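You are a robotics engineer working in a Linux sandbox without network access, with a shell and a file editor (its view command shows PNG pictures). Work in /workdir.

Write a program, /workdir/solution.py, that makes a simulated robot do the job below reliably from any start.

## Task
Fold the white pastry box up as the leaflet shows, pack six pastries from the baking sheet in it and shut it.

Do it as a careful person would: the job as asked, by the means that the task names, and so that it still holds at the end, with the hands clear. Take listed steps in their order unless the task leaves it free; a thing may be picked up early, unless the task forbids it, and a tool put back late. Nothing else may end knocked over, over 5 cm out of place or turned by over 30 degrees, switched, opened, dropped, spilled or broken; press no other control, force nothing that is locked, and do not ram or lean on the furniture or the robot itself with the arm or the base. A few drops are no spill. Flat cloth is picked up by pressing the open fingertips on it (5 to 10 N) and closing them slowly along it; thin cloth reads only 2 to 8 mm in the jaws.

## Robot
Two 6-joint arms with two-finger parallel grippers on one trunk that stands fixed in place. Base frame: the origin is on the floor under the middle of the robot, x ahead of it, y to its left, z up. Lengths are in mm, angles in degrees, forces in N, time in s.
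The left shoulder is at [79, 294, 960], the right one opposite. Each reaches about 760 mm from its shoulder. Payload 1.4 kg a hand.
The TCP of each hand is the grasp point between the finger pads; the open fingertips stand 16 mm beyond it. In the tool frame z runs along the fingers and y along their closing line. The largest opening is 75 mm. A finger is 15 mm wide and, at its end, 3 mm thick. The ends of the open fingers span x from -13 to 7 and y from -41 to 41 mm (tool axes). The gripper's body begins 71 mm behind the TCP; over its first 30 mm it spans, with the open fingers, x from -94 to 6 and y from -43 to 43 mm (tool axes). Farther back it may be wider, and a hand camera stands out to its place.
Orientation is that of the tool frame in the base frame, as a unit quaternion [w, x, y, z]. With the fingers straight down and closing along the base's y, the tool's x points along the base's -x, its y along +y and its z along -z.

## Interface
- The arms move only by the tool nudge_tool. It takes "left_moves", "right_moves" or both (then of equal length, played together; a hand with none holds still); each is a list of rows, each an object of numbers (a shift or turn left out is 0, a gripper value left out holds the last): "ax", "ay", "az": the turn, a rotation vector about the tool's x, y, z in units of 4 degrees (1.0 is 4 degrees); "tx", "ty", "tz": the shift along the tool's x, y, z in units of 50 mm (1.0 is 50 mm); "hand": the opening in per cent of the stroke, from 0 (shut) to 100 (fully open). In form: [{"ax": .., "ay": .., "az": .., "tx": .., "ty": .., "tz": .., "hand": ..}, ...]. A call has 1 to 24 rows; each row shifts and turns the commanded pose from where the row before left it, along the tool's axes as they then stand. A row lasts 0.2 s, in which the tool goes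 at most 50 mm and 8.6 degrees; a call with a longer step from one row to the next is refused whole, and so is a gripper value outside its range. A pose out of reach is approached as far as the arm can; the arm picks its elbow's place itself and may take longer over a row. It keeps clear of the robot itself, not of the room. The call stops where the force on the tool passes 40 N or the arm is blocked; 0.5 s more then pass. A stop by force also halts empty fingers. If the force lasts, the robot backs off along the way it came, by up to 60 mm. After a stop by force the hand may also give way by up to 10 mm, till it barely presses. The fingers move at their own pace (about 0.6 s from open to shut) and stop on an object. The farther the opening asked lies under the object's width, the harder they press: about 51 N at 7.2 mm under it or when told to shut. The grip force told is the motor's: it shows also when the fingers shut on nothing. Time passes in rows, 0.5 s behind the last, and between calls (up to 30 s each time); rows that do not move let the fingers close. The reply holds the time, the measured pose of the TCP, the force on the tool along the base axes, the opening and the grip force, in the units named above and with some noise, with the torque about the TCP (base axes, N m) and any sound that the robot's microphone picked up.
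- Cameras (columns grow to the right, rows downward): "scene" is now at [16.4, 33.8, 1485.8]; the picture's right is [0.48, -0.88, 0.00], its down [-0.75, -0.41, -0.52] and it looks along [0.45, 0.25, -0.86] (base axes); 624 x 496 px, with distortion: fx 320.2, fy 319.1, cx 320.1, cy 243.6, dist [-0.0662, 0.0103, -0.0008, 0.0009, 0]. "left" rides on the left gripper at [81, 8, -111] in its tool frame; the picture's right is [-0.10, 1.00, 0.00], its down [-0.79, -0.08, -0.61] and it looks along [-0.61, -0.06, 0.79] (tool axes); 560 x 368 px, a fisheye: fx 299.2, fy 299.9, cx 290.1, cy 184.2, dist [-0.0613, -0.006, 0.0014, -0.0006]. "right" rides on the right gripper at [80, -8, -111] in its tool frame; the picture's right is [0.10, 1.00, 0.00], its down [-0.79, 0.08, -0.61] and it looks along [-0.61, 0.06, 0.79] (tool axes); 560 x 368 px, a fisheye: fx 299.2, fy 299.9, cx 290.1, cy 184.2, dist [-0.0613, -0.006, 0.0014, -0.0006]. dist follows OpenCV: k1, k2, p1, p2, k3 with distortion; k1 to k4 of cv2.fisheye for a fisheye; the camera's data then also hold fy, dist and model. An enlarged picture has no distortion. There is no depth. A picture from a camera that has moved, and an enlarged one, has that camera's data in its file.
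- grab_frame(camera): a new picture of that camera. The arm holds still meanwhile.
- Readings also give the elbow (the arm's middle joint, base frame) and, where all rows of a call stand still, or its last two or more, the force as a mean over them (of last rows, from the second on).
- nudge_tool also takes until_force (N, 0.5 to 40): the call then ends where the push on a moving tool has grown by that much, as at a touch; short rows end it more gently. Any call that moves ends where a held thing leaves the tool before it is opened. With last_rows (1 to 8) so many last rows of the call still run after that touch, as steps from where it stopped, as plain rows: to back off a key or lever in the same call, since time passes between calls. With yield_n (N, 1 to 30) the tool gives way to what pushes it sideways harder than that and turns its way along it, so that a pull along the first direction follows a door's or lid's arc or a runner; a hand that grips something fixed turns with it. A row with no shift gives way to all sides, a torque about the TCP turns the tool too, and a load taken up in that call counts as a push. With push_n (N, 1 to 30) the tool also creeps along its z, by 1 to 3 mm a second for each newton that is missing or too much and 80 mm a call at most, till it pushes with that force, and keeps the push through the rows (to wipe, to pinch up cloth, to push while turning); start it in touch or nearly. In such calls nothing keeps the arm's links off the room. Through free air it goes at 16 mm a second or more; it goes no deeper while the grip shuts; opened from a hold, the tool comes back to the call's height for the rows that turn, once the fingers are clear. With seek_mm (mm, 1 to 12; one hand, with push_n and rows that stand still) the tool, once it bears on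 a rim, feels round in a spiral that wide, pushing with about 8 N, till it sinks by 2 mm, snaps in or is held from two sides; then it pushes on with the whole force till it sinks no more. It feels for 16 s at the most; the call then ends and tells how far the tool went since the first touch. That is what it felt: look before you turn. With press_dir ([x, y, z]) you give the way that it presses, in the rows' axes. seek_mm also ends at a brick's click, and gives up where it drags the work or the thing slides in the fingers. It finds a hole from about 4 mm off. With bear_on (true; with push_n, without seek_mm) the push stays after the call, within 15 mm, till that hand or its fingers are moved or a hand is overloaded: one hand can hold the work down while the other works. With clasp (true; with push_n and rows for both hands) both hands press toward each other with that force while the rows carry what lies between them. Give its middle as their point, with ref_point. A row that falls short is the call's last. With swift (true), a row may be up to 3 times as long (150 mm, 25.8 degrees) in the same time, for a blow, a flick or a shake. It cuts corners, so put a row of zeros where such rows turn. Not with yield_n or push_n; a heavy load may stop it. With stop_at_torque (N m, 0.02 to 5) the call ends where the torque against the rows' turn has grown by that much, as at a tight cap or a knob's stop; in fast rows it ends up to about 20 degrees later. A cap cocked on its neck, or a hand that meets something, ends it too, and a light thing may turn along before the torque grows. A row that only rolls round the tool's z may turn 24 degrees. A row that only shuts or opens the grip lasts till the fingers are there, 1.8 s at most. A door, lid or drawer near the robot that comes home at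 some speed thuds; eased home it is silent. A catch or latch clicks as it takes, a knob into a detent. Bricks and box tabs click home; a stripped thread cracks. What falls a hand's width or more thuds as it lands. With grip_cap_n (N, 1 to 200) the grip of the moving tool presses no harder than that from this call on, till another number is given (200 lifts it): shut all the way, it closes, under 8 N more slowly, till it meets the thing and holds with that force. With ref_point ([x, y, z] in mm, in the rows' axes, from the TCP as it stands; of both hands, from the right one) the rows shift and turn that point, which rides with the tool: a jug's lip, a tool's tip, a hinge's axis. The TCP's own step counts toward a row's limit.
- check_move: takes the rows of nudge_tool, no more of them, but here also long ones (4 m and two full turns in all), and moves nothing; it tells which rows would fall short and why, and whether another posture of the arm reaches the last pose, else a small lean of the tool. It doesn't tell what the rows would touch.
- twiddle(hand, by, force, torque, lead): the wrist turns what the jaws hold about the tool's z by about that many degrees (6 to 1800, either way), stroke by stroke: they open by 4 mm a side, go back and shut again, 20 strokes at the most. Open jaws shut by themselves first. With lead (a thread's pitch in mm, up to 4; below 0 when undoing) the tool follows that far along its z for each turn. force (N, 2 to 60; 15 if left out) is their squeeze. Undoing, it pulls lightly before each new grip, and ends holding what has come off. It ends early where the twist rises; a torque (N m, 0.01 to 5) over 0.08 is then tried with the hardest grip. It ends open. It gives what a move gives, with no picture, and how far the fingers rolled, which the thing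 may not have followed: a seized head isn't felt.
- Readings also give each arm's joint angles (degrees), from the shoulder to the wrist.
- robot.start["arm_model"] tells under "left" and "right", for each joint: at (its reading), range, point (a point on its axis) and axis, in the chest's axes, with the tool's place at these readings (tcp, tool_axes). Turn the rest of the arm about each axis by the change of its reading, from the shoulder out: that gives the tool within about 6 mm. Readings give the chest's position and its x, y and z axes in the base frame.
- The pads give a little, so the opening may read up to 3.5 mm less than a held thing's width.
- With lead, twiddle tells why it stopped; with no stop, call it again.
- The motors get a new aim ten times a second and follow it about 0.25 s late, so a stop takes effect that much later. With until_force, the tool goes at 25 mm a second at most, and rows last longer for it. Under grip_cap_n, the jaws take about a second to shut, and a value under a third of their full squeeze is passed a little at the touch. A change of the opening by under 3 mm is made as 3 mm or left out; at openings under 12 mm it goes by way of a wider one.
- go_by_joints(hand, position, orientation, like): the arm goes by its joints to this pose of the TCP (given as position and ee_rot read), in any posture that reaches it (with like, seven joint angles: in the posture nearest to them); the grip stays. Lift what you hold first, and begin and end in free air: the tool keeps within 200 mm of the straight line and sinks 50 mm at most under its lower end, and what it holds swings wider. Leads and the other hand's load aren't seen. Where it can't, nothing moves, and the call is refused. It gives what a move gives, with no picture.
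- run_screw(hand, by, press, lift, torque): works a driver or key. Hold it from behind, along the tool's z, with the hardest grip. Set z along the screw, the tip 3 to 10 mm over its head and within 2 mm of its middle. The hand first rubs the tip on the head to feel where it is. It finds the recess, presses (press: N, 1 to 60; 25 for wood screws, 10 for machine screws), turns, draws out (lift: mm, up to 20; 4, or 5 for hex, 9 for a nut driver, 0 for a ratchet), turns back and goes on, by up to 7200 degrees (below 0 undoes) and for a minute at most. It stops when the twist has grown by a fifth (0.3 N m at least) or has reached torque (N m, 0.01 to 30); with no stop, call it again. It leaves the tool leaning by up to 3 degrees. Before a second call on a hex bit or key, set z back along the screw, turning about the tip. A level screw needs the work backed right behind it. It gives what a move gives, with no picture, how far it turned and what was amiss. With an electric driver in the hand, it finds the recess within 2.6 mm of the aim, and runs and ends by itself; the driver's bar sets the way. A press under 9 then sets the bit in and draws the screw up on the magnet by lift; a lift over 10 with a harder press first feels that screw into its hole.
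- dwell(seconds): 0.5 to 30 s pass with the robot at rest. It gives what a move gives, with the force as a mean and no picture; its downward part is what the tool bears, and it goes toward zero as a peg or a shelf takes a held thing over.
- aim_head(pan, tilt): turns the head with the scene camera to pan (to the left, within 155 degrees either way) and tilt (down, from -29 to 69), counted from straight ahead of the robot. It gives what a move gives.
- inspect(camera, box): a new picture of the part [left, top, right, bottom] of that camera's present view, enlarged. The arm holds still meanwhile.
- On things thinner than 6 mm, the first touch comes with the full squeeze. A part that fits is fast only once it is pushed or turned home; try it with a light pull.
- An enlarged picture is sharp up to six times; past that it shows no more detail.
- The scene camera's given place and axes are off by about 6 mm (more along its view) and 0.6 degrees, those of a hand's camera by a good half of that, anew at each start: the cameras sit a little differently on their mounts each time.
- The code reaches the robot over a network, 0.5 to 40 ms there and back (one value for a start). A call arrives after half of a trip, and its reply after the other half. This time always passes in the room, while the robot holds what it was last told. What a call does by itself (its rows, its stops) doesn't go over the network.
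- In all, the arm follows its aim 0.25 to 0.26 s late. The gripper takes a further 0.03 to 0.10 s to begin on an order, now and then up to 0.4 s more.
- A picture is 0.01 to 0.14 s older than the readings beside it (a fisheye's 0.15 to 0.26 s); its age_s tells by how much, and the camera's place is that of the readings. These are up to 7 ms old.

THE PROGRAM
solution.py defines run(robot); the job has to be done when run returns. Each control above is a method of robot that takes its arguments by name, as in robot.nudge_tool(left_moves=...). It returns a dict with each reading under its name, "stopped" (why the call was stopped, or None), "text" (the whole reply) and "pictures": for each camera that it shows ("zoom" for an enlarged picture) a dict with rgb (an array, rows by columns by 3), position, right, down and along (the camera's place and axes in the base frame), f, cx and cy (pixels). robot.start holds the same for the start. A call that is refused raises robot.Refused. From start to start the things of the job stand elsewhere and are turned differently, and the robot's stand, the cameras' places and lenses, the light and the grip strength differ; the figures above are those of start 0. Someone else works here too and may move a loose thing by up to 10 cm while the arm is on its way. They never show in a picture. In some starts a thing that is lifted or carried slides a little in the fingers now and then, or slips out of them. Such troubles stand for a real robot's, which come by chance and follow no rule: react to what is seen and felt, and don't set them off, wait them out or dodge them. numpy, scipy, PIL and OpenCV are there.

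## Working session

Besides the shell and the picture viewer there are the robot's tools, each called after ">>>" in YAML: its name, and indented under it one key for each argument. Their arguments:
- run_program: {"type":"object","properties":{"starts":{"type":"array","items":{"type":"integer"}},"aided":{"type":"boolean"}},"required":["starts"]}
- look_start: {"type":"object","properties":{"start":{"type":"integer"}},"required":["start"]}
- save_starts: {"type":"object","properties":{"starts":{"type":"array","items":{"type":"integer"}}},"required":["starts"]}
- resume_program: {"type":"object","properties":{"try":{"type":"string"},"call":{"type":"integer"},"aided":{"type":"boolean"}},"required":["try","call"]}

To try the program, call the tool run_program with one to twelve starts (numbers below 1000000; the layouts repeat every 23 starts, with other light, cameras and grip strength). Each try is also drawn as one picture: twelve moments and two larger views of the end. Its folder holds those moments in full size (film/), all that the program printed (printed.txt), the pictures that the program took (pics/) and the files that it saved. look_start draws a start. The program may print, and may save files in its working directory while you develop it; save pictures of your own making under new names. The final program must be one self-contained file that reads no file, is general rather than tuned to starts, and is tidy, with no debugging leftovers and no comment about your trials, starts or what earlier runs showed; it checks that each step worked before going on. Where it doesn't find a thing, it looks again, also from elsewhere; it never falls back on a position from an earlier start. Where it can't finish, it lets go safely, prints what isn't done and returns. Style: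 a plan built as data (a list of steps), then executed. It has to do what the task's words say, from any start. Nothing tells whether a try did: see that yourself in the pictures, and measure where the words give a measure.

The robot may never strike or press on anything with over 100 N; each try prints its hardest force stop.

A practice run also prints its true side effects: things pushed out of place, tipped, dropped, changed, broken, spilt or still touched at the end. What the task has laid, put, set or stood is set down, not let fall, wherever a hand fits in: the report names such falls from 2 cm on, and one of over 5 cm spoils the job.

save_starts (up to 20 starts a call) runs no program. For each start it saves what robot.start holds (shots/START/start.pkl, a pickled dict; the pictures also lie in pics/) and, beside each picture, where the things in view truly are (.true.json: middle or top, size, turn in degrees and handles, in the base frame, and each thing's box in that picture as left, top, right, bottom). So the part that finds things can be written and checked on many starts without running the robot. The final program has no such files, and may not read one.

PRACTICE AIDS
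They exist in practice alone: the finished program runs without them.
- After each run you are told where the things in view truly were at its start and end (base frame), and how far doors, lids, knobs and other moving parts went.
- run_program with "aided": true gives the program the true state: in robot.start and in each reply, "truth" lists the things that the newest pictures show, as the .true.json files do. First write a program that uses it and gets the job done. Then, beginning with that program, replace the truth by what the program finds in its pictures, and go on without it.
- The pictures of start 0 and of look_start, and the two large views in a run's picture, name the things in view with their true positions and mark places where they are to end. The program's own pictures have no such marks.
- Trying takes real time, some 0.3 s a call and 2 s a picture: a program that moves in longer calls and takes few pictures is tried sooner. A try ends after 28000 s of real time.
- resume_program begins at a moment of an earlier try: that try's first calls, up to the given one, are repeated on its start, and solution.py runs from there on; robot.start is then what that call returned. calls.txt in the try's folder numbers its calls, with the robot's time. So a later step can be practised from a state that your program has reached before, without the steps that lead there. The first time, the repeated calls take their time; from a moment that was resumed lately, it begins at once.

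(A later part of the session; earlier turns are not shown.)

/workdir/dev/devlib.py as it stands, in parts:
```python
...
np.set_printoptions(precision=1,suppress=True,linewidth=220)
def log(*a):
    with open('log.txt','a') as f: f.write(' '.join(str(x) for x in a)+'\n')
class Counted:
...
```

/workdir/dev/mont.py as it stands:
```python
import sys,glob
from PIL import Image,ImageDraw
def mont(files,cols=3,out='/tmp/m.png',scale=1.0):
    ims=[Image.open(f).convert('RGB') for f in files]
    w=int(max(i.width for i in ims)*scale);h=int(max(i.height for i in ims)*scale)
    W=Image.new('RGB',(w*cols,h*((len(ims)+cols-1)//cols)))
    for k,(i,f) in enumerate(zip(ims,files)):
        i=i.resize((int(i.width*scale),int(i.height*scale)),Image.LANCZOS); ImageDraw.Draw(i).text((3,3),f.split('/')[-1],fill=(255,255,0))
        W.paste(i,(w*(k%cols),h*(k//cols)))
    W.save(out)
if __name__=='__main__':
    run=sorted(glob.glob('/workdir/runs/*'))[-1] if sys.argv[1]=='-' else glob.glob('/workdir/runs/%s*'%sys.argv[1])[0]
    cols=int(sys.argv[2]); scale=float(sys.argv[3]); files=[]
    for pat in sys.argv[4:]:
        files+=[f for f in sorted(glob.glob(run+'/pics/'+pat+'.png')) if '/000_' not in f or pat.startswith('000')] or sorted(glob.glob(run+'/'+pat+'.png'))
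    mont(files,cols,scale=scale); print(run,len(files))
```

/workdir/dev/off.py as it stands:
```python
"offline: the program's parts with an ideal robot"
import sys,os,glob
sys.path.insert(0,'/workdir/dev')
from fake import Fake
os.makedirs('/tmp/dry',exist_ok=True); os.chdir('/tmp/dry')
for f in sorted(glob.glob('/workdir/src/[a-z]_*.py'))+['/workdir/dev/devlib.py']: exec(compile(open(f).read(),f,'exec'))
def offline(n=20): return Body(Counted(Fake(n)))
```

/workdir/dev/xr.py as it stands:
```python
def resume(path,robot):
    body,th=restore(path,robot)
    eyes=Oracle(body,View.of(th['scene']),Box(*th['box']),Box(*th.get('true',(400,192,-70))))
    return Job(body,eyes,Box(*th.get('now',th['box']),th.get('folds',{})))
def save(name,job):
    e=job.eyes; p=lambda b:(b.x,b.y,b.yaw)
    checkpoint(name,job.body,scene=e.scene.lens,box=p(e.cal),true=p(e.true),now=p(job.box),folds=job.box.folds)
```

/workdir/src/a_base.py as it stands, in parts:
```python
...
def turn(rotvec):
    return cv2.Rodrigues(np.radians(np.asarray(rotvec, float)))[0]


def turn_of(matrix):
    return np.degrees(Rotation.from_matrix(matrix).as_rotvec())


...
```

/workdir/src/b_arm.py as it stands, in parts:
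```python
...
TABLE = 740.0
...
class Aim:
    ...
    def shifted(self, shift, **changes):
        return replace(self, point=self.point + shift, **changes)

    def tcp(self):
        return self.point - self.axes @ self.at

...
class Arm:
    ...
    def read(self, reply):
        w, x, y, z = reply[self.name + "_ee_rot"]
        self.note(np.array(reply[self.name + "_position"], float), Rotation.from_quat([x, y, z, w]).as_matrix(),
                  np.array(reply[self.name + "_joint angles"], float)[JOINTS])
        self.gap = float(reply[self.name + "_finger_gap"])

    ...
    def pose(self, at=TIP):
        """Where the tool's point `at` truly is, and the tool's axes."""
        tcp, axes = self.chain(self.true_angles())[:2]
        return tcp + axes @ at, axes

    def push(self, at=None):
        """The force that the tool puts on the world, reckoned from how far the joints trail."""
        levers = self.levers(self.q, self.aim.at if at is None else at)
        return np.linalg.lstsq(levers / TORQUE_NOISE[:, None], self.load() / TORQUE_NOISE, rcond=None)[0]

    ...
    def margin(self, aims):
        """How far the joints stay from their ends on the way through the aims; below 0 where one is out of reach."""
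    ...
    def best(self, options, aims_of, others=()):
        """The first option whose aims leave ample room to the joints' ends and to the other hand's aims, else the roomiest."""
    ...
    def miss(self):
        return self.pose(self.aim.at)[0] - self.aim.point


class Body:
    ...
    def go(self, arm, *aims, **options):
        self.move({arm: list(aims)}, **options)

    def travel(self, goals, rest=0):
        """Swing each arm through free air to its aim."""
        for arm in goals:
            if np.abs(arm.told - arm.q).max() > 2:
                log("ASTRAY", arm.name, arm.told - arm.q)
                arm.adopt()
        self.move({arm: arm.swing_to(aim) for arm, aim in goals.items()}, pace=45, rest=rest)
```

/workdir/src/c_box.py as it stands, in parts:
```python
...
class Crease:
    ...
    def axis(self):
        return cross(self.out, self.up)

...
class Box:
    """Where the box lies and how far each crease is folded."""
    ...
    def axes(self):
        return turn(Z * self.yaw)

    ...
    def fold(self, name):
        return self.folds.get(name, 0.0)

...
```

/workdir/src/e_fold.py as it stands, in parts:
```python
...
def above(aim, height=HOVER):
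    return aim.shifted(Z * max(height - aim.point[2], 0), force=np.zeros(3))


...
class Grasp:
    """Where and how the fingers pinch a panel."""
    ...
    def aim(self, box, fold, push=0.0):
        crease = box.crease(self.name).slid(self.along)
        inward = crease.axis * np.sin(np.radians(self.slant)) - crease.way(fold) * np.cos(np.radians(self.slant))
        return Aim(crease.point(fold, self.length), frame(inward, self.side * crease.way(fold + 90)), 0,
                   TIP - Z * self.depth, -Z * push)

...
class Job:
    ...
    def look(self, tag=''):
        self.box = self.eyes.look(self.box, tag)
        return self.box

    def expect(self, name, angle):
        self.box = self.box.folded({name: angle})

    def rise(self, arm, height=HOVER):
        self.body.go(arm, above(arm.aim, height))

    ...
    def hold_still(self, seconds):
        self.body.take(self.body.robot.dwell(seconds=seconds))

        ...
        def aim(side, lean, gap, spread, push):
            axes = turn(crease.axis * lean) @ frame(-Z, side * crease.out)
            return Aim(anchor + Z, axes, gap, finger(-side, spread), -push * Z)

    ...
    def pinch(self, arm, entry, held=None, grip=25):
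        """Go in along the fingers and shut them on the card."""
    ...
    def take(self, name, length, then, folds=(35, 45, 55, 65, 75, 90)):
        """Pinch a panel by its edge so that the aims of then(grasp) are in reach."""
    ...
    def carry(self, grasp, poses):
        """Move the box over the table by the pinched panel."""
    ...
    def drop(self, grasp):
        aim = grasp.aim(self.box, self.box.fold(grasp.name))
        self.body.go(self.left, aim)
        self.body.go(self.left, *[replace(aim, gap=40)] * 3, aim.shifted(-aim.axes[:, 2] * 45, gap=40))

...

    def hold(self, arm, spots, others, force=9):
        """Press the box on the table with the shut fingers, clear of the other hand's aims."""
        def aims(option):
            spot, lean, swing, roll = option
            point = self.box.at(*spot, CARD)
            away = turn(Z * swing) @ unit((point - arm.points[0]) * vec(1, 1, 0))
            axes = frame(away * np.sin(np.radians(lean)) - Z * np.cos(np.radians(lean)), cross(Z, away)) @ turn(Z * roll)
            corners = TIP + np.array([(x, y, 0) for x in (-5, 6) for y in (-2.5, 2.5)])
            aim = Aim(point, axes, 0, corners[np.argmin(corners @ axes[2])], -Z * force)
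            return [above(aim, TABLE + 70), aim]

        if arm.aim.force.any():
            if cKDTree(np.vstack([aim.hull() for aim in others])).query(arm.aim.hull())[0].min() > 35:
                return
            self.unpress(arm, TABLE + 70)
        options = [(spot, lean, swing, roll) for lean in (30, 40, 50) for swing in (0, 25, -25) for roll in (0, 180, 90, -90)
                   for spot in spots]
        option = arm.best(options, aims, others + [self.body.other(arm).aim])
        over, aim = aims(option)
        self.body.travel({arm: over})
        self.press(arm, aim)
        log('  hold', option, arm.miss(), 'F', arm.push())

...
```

```bash
cd /workdir; cut -c1-200 $(ls -d runs/*|tail -1)/log.txt
```

```text
  take (Grasp(name='right side', length=43.1, side=1, along=0, slant=0, depth=14.0), 89)
  pinch 2.5 [-0.8  0.5 -3.7] [-0.   0.1  1.3]
[123 209s] moved: [395.8 250.5  -3.2] tilt 0 rs=82 ls?=81
[124 209s]  right back ear: [395.8 250.5  -3.2] tilt 0 rs=82 ls?=81
  hold ((-80, -140), 30, 0, 0) [-4.1  1.9  6.7] F [  1.2   1.6 -12.3]
  pinch 2.3 [-2.4  2.3 -2.9] [-0.5 -0.7  1.3]
  twisted [-0.6  4.7 -2.2] [-0.2 -0.7  0.8] [ 0.8 -0.1  0.2]
[135 243s]  twisted: [396.1 251.   -3.4] tilt 1 rs=90 ls=81 rbe=150
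[138 247s]  right front ear: [395.7 251.4  -3.3] tilt 0 rs=82 ls=81 rbe=89
  hold ((-80, -155), 30, 0, -90) [-2.4  3.6  6. ] F [  2.1   1.9 -12.5]
  pinch 2.3 [-0.  -1.5 -3.8] [-0.5  0.8  1.6]
  twisted [-1.3  4.9 -3.3] [-0.3 -0.9  1.3] [0.9 0.2 0.4]
[150 275s]  twisted: [398.8 251.8  -4. ] tilt 1 rfe=146 rs=90 ls?=81 rbe=89
[153 279s]  left back ear: [398.9 251.7  -3.9] tilt 0 rfe=84 rs=82 ls=81 rbe=89
  pinch 2.3 [-3.8 -0.9 -2.9] [0.4 0.3 2.3]
  twisted [-2.2 -0.1 -1.8] [-0.1 -0.4  1.1] [0.4 0.2 0.4]
[160 302s]  twisted: [398.3 252.1  -3.6] tilt 0 fw=-2 rfe?=84 rs?=82 ls=89 lbe=150 rbe?=89
[163 307s]  left front ear: [398.3 252.1  -3.6] tilt 0 rfe?=84 rs?=82 ls=82 lbe=89 rbe?=89
  hold ((80, -155), 40, 25, 0) [-2.1  2.3  3.1] F [ 0.6  0.4 -9.8]
  pinch 2.3 [ 0.1  1.1 -1.6] [-0.5 -0.4  1.4]
  twisted [-0.7 -0.4 -1.9] [0.1 0.3 1.7] [-0.1  0.1 -0.4]
[175 333s]  twisted: [397.7 252.4  -3.2] tilt 0 rfe=84 rs=82 lfe=146 ls=90 lbe=89 rbe?=89
SHORT ['right hand out of reach, approached as far as the arm can: row 3 (row 3: the arm would meet the other arm; short by 13.0 mm and 0.0 degrees)']
ASTRAY right [ 0.1 -1.7 -1.1  2.3  0.3  0.1]
[183 345s] ears: [398.2 252.7  -3.3] tilt 0 rfe=84 rs=82 lfe=84 ls=82 lbe=89 rbe?=89
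  take (Grasp(name='left side', length=43.1, side=1, along=0, slant=0, depth=14.0), 89)
  pinch 2.5 [-0.1  1.3 -0.5] [-0.1 -0.4  0.7]
[193 359s] F: [401.  374.5  -1. ] tilt 0 rfe=84 rs?=82 lfe=84 ls=82 lbe=89 rbe?=89
CHECKPOINT ears call 193
[195 359s] inner wall: [401.  374.5  -1. ] tilt 0 rfe=84 rs?=82 lfe=84 ls=82 lbe=89 rbe?=89
  lever 0.7354651536013559 back 8.5 gap 54.1 exp [-2.9 55.6] [-2.6 -1.4 -0.3]
    gap 47.3 exp [31.4 53. ] [-2.8 -1.3 -0.2] [ -0.4   0.8 -16.7]
[201 370s]   in: [401.3 374.2  -0.9] tilt 0 wt=5 rfe=84 rs=82 lfe=84 ls=82 lbe=89 rbe?=89
[206 375s] inner wall: [401.3 374.2  -0.9] tilt 0 wt=5 rfe=84 rs=82 lfe=84 ls=82 lbe=89 rbe?=89
  lever 4.517195154323434 back 8.5 gap 54.5 exp [-2.9 55.3] [-1.5 -0.5 -0. ]
    gap 47.7 exp [31.4 52.4] [-1.3 -0.6 -0.3] [ -0.6   0.8 -16.6]
[212 384s]   in: [401.9 374.4  -1. ] tilt 0 wt=5 rfe=84 rs=82 lfe=84 ls=82 lbe=88 rbe?=89
[217 389s] inner wall: [401.9 374.4  -1. ] tilt 0 wt=5 rfe=84 rs=82 lfe=84 ls=82 lbe=88 rbe?=89
  lever 4.887897119744966 back 8.5 gap 54.0 exp [-2.9 55.2] [-1.9 -0.5 -0.1]
    gap 45.0 exp [31.4 52.3] [-2.   0.4 -0.8] [ -0.4   0.6 -16.7]
[223 398s]   in: [402.4 374.4  -1.1] tilt 0 wt=6 rfe=84 rs=82 lfe=84 ls=82 lbe=88 rbe?=89
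[228 403s] inner wall: [402.4 374.4  -1.1] tilt 0 wt=6 rfe=84 rs=82 lfe=84 ls=82 lbe=88 rbe?=89
  lever 6.470700672847286 back 21.20008080916044 gap 66.1 exp [ 0. 68.] [-3.1  0.2  0.1]
    gap 53.6 exp [38.7 59.1] [-3.7 -0.2 -0.3] [ -0.5   0.6 -16.6]
[234 412s]   in: [402.9 374.4  -1. ] tilt 0 wt=5 rfe=84 rs=82 lfe=84 ls=82 lbe=88 rbe?=89
[239 417s] inner wall: [402.9 374.4  -1. ] tilt 0 wt=5 rfe=84 rs=82 lfe=84 ls=82 lbe=88 rbe?=89
  lever 4.887897119744966 back 8.5 gap 53.2 exp [-2.9 55.2] [-1.4 -0.9  0. ]
    gap 45.4 exp [31.4 52.3] [-1.4 -2.7 -0.5] [ -0.4   1.1 -16.1]
[245 426s]   in: [403.4 374.6  -1.1] tilt 0 wt=6 rfe=84 rs=82 lfe=84 ls=82 lbe=88 rbe?=89
[250 432s] inner wall: [403.4 374.6  -1.1] tilt 0 wt=6 rfe=84 rs=82 lfe=84 ls=82 lbe=88 rbe?=89
  lever 5.258598438877524 back 21.098378115763325 gap 66.1 exp [ 0. 68.] [-1.   0.7  0.2]
    gap 53.8 exp [38.8 59.4] [-1.2 -1.4 -0.2] [ -0.7   0.9 -16.6]
[256 441s]   in: [403.7 375.6  -1.1] tilt 0 wt=5 rfe=84 rs=82 lfe=84 ls=82 lbe=88 rbe?=89
CHECKPOINT levered call 259
```

```bash
cd /workdir; python3 - <<'EOF'
s=open('src/b_arm.py').read()
s=s.replace('''    def tcp(self):''','''    def turned(self, origin, rotvec, **changes):
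        step = turn(rotvec)
        return replace(self, point=origin + step @ (self.point - origin), axes=step @ self.axes, **changes)

    def tcp(self):''')
open('src/b_arm.py','w').write(s)
s=open('src/e_fold.py').read()
a=s.index('    def hold(')
s=s[:a]+'''    def tip_up(self, name, to=91, seconds=10, push=7):
        """Hold the box by a side and tip it onto its flat front or back wall, so that the table folds that wall."""
        arm, box, crease = self.left, self.box, self.box.crease(name)

        def grasp(option):
            wall, slant, inside = option
            way = np.sign(box.crease(wall).axis @ crease.out)
            side = 1 if (Grasp(wall, 43.1, 1).aim(box, 89).axes[:, 0] @ crease.out) < 0 else -1
            return Grasp(wall, 43.1, side, way * (76.7 - inside), way * slant, 25)

        def tipped(option, angle, force=push):
            return grasp(option).aim(box, 89).turned(crease.origin, -crease.axis * angle, force=-Z * force)

        def aims(option):
            entry = replace(grasp(option).entry(box, 89), gap=26)
            return [entry.shifted(-entry.axes[:, 2] * 40), entry] + [tipped(option, angle) for angle in np.linspace(0, to, 7)]

        option = arm.best([(wall, slant, 56) for slant in (38, 42, 34) for wall in ("left side", "right side")], aims)
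        over, entry, *path = aims(option)
        log('  tip', option)
        self.body.travel({arm: above(over, TABLE + 90)})
        self.body.go(arm, over)
        self.pinch(arm, entry, tipped(option, 0, 0), grip=200)
        for part in (path[:3], path[3:5], path[5:]):
            self.body.go(arm, *part, pace=14)
            log('  ', arm.miss(), arm.push(), turn_of(arm.pose()[1] @ arm.aim.axes.T))
            self.look(' tipped')
        self.hold_still(seconds)
        self.look(' held')
        self.body.go(arm, *[tipped(option, angle, force) for angle, force in ((75, 5), (60, 3), (40, 0), (20, 0), (0, 0))], pace=14)
        self.body.go(arm, *[replace(arm.aim, gap=30)] * 3, replace(over, gap=30))
        self.expect(name, 54)

'''+s[a:]
open('src/e_fold.py','w').write(s)
s=open('dev/devlib.py').read()
s=s.replace("def log(*a):","def r1(x): return round(float(x),1) if isinstance(x,(float,np.floating)) else x\ndef log(*a):").replace("' '.join(str(x) for x in a)","' '.join(str(r1(x)) for x in a)")
open('dev/devlib.py','w').write(s)
EOF
cat > dev/x2.py <<'EOF'
def run(robot):
    job=resume('/workdir/runs/037_start20/ck_ears.pkl',robot); L=job.left
    job.tip_up('front wall'); job.rise(L); job.look('front'); save('front',job)
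EOF
dev/mk xr.py x2.py; python3 dev/fake.py 20 2>&1 | tail -3; cat /tmp/dry/log.txt | cut -c1-150
```

```text
built
  File "<string>", line 898, in tip_up
  File "<string>", line 315, in best
Failed: the left hand cannot reach [295. 380. 816.]
```

```bash
cd /workdir; cat > dev/f3.py <<'EOF'
exec(open('/workdir/dev/off.py').read())
b=offline(20); L=b.left
for name in('front wall','back wall'):
  for yaw in(0,-30,30,-60,-90):
   print(name,yaw)
   for yc in(230,300,380,460):
    row=[]
    for xc in(330,370,410,450,490):
        box=Box(xc,yc,yaw,{'left side':89,'right side':89}); crease=box.crease(name); res=''
        for wall in('left side','right side'):
            best=-1
            for slant in(38,30):
              for flip in(1,-1):
                way=np.sign(box.crease(wall).axis@crease.out); side=flip*(1 if (Grasp(wall,43.1,1).aim(box,89).axes[:,0]@crease.out)<0 else -1)
                g=Grasp(wall,43.1,side,way*20,way*slant,25); e=g.entry(box,89)
                aims=[e.shifted(-e.axes[:,2]*40),e]+[g.aim(box,89).turned(crease.origin,-crease.axis*a,force=-Z*7) for a in np.linspace(0,91,5)]
                m=L.margin(aims)
                if m>2: res+=wall[0]+('+' if flip>0 else '-')+str(slant)[1]
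        row.append(res)
    print('  ',yc,' '.join(f'{r:14s}|' for r in row))
EOF
python3 dev/f3.py
```

```text
front wall 0
   230 l+8           | l+8           |               |               |               |
   300               | l+8           | l+8           | l+8           | l+8           |
   380               | r+8           |               |               |               |
   460 r-0           | l-8           | l-8           | l-8           | l-8l-0        |
front wall -30
   230 r+8           |               |               |               | l-8           |
   300 r-8           | r-8           |               | l-8l-0        | l-8l-0        |
   380 r-8r-0        | r-0           |               | l-0           | l-0           |
   460               |               |               |               |               |
front wall 30
   230               |               |               |               |               |
   300               |               |               |               |               |
   380               |               |               |               |               |
   460               | l+8           | l+8           |               |               |
front wall -60
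   230               |               |               |               |               |
   300               |               |               |               |               |
   380               |               |               |               |               |
   460               |               |               |               |               |
front wall -90
   230               |               |               |               |               |
   300               |               |               |               |               |
   380               |               |               |               |               |
   460               |               |               |               |               |
back wall 0
   230 r+8           | r+8           |               |               |               |
   300               | l+8           | l+8           | l+8           | l+8           |
   380 l+8           |               |               |               |               |
   460               |               |               |               |               |
back wall -30
   230               |               |               |               |               |
   300               |               |               |               |               |
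   380               |               |               |               |               |
   460               |               |               |               |               |
back wall 30
   230 r-8r-0        | r-0           |               | l-8l-0        | l-0           |
   300 r-8           | r-8           |               | l-8l-0        | l-8l-0        |
   380 r+8           | r+8           | r+8           |               | l-8           |
   460               |               |               |               |               |
back wall -60
   230               |               |               |               |               |
   300               |               |               |               |               |
   380               |               |               |               |               |
   460               |               |               |               |               |
back wall -90
   230               |               |               |               |               |
   300               |               |               |               |               |
   380               |               |               |               |               |
   460               |               |               |               |               |
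```

```bash
cd /workdir; cat > dev/x2.py <<'EOF'
def move(job,goal,n='right side'):
    a=job.box.fold(n); g=job.take(n,43.1,lambda g:[g.aim(goal,89)],folds=(89,)); job.carry(g,[goal]); job.drop(g)
def run(robot):
    job=resume('/workdir/runs/037_start20/ck_ears.pkl',robot); L=job.left
    move(job,Box(420,300,0),'left side'); job.look(' moved')
    job.tip_up('front wall'); job.rise(L); job.look('front'); save('front',job)
EOF
dev/mk xr.py x2.py; python3 dev/fake.py 20 2>&1 | tail -3; cat /tmp/dry/log.txt | cut -c1-150
```

```text
built
dry ok 19 calls 78 rows 25 s; cpu 0.2
  take (Grasp(name='left side', length=43.1, side=1, along=0, slant=0, depth=14.0), 89)
  pinch 2.5 [ 1.  -1.7 -0.6] [ 0.2  0.5 -0.4]
look  moved
  tip ('left side', 38, 56)
  pinch 2.5 [-3.7 -2.4 -2.9] [-0.1  1.5  3.2]
   [-0.2 -0.3 -0.9] [ 0.2 -0.2 -0.5] [0.4 0.5 0.1]
look  tipped
   [ 0.4 -1.5 -1.2] [ 0.2  0.3 -0.9] [0.2 0.  0.1]
look  tipped
   [ 0.3 -1.8 -2.5] [ 0.1  0.6 -0.7] [ 0.  -0.3 -0.1]
look  tipped
look  held
look front
CHECKPOINT front call 212
```

>>> resume_program:
  try: "037_start20"
  call: 193
  aided: true

```text
start 20: the program ran to its end; ended at 397 s after 26 calls; force stops 0; side effects: none; picture: runs/038_start20/film.png
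truly, at the start (base frame, mm): white pastry box middle [400.0, 192.0, 741.0], turned -70.0 degrees; pastry middle [473.0, -276.0, 753.0], turned -50.0 degrees; white pastry box inside top [402.0, 192.0, 743.0], turned -70.0 degrees; pastry middle [435.0, -173.0, 753.0], turned -81.0 degrees; pastry middle [539.0, -135.0, 753.0], turned -74.0 degrees; pastry middle [468.0, -102.0, 753.0], turned 19.0 degrees; pastry middle [402.0, -243.0, 753.0], turned 92.0 degrees; pastry middle [506.0, -205.0, 753.0], turned 41.0 degrees; white pastry box inner wall middle [261.0, 142.0, 741.0], turned to -0.0 degrees (shut 90.0, open 0.0); white pastry box wall top middle [284.0, 150.0, 741.0], turned to -0.0 degrees (shut 90.0, open 0.0); white pastry box front wall middle [307.0, 159.0, 741.0], turned to -0.0 degrees (shut 90.0, open 0.0); white pastry box right front ear middle [347.0, 42.0, 741.0], turned to 0.0 degrees (shut 90.0, open 0.0); white pastry box right side middle [441.0, 76.0, 741.0], turned to 0.0 degrees (shut 90.0, open 0.0); white pastry box left front ear middle [264.0, 274.0, 741.0], turned to -0.0 degrees (shut 90.0, open 0.0); white pastry box left side middle [359.0, 308.0, 741.0], turned to 0.0 degrees (shut 90.0, open 0.0); white pastry box back wall middle [493.0, 225.0, 741.0], turned to -0.0 degrees (shut 90.0, open 0.0)
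truly, at the end (base frame, mm): white pastry box middle [416.0, 307.0, 742.0], turned 1.0 degrees; pastry middle [473.0, -276.0, 753.0], turned -50.0 degrees; white pastry box inside top [415.0, 309.0, 743.0], turned 1.0 degrees; pastry middle [435.0, -173.0, 753.0], turned -81.0 degrees; pastry middle [539.0, -135.0, 753.0], turned -74.0 degrees; pastry middle [468.0, -102.0, 753.0], turned 19.0 degrees; pastry middle [402.0, -243.0, 753.0], turned 92.0 degrees; pastry middle [506.0, -205.0, 753.0], turned 41.0 degrees; white pastry box left side middle [311.0, 306.0, 763.0], turned to 82.2 degrees (shut 90.0, open 0.0); white pastry box left front ear middle [339.0, 230.0, 766.0], turned to 84.4 degrees (shut 90.0, open 0.0); white pastry box left back ear middle [334.0, 380.0, 766.0], turned to 88.8 degrees (shut 90.0, open 0.0); white pastry box front wall middle [417.0, 217.0, 758.0], turned to 50.7 degrees (shut 90.0, open 0.0); white pastry box wall top middle [417.0, 201.0, 778.0], turned to 0.9 degrees (shut 90.0, open 0.0); white pastry box inner wall middle [417.0, 186.0, 797.0], turned to 0.5 degrees (shut 90.0, open 0.0); white pastry box back wall middle [414.0, 406.0, 742.0], turned to -0.1 degrees (shut 90.0, open 0.0); white pastry box right front ear middle [495.0, 232.0, 767.0], turned to 83.4 degrees (shut 90.0, open 0.0)
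truly, parts that move: white pastry box inner wall turns from 90 (shut) to 0 (open) degrees: -0 at the start, -0 to 1.5 on the way, 0.5 at the end; white pastry box wall top turns from 90 (shut) to 0 (open) degrees: -0 at the start, -0.1 to 0.9 on the way, 0.9 at the end; white pastry box front wall turns from 90 (shut) to 0 (open) degrees: -0 at the start, -2 to 90.7 on the way, 50.7 at the end; white pastry box right front ear turns from 90 (shut) to 0 (open) degrees: 0 at the start, -1 to 145.7 on the way, 83.4 at the end; white pastry box right side turns from 90 (shut) to 0 (open) degrees: 0 at the start, 0 to 90.4 on the way, 82.1 at the end; white pastry box left front ear turns from 90 (shut) to 0 (open) degrees: -0 at the start, -2.3 to 145.8 on the way, 84.4 at the end; white pastry box left side turns from 90 (shut) to 0 (open) degrees: 0 at the start, 0 to 90.6 on the way, 82.2 at the end; white pastry box back wall turns from 90 (shut) to 0 (open) degrees: -0 at the start, -0.8 to 0.5 on the way, -0.1 at the end
```

```bash
cd /workdir; cut -c1-200 $(ls -d runs/*|tail -1)/log.txt; cd dev; python3 mont.py - 4 0.55 '2[2-9]*_zoom'
```

```text
  take (Grasp(name='left side', length=43.1, side=1, along=0, slant=0, depth=14.0), 89)
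  pinch 2.5 [-0.7 -1.4 -1.2] [0.  0.2 0.7]
[201 368s]  moved: [421.2 301.4   0.1] tilt 0 rfe=84 rs?=82 lfe=84 ls=82 lbe=89 rbe?=89
  tip ('left side', 34, 56)
  pinch 2.1 [-0.8 -2.  -0.4] [0.2 0.7 0.2]
   [-1.1 -0.6 -2.2] [-0.3  0.3 -4.8] [-0.6  0.3  0.4]
[208 377s]  tipped: [421.  291.1   0.2] tilt 30 fw=30 rfe=84 rs?=82 lfe=84 ls=89 lbe=89 rbe?=89
   [-1.6 -0.3 -1.8] [ 0.   0.1 -6.1] [-0.3  0.2  0.1]
[210 379s]  tipped: [420.2 262.1   0.7] tilt 61 fw=61 rfe=83 rs?=82 lfe=87 ls=88 lbe=89 rbe?=89
   [-1.   0.4  0.3] [ 0.1 -0.  -7. ] [ 0.1  0.5 -0.1]
[212 380s]  tipped: [420.5 222.5   1. ] tilt 92 fw=91 rfe=91 rs?=82 lfe=92 ls=88 lbe=89 rbe?=89
[214 391s]  held: [420.5 222.5   1. ] tilt 92 fw=91 rfe=91 rs?=82 lfe=92 ls=88 lbe=89 rbe?=89
[219 397s] front: [422.4 300.5  -0.1] tilt 0 fw=51 rfe=83 rs?=82 lfe=84 ls=82 lbe=89 rbe?=89
CHECKPOINT front call 219
/workdir/runs/038_start20 8
```

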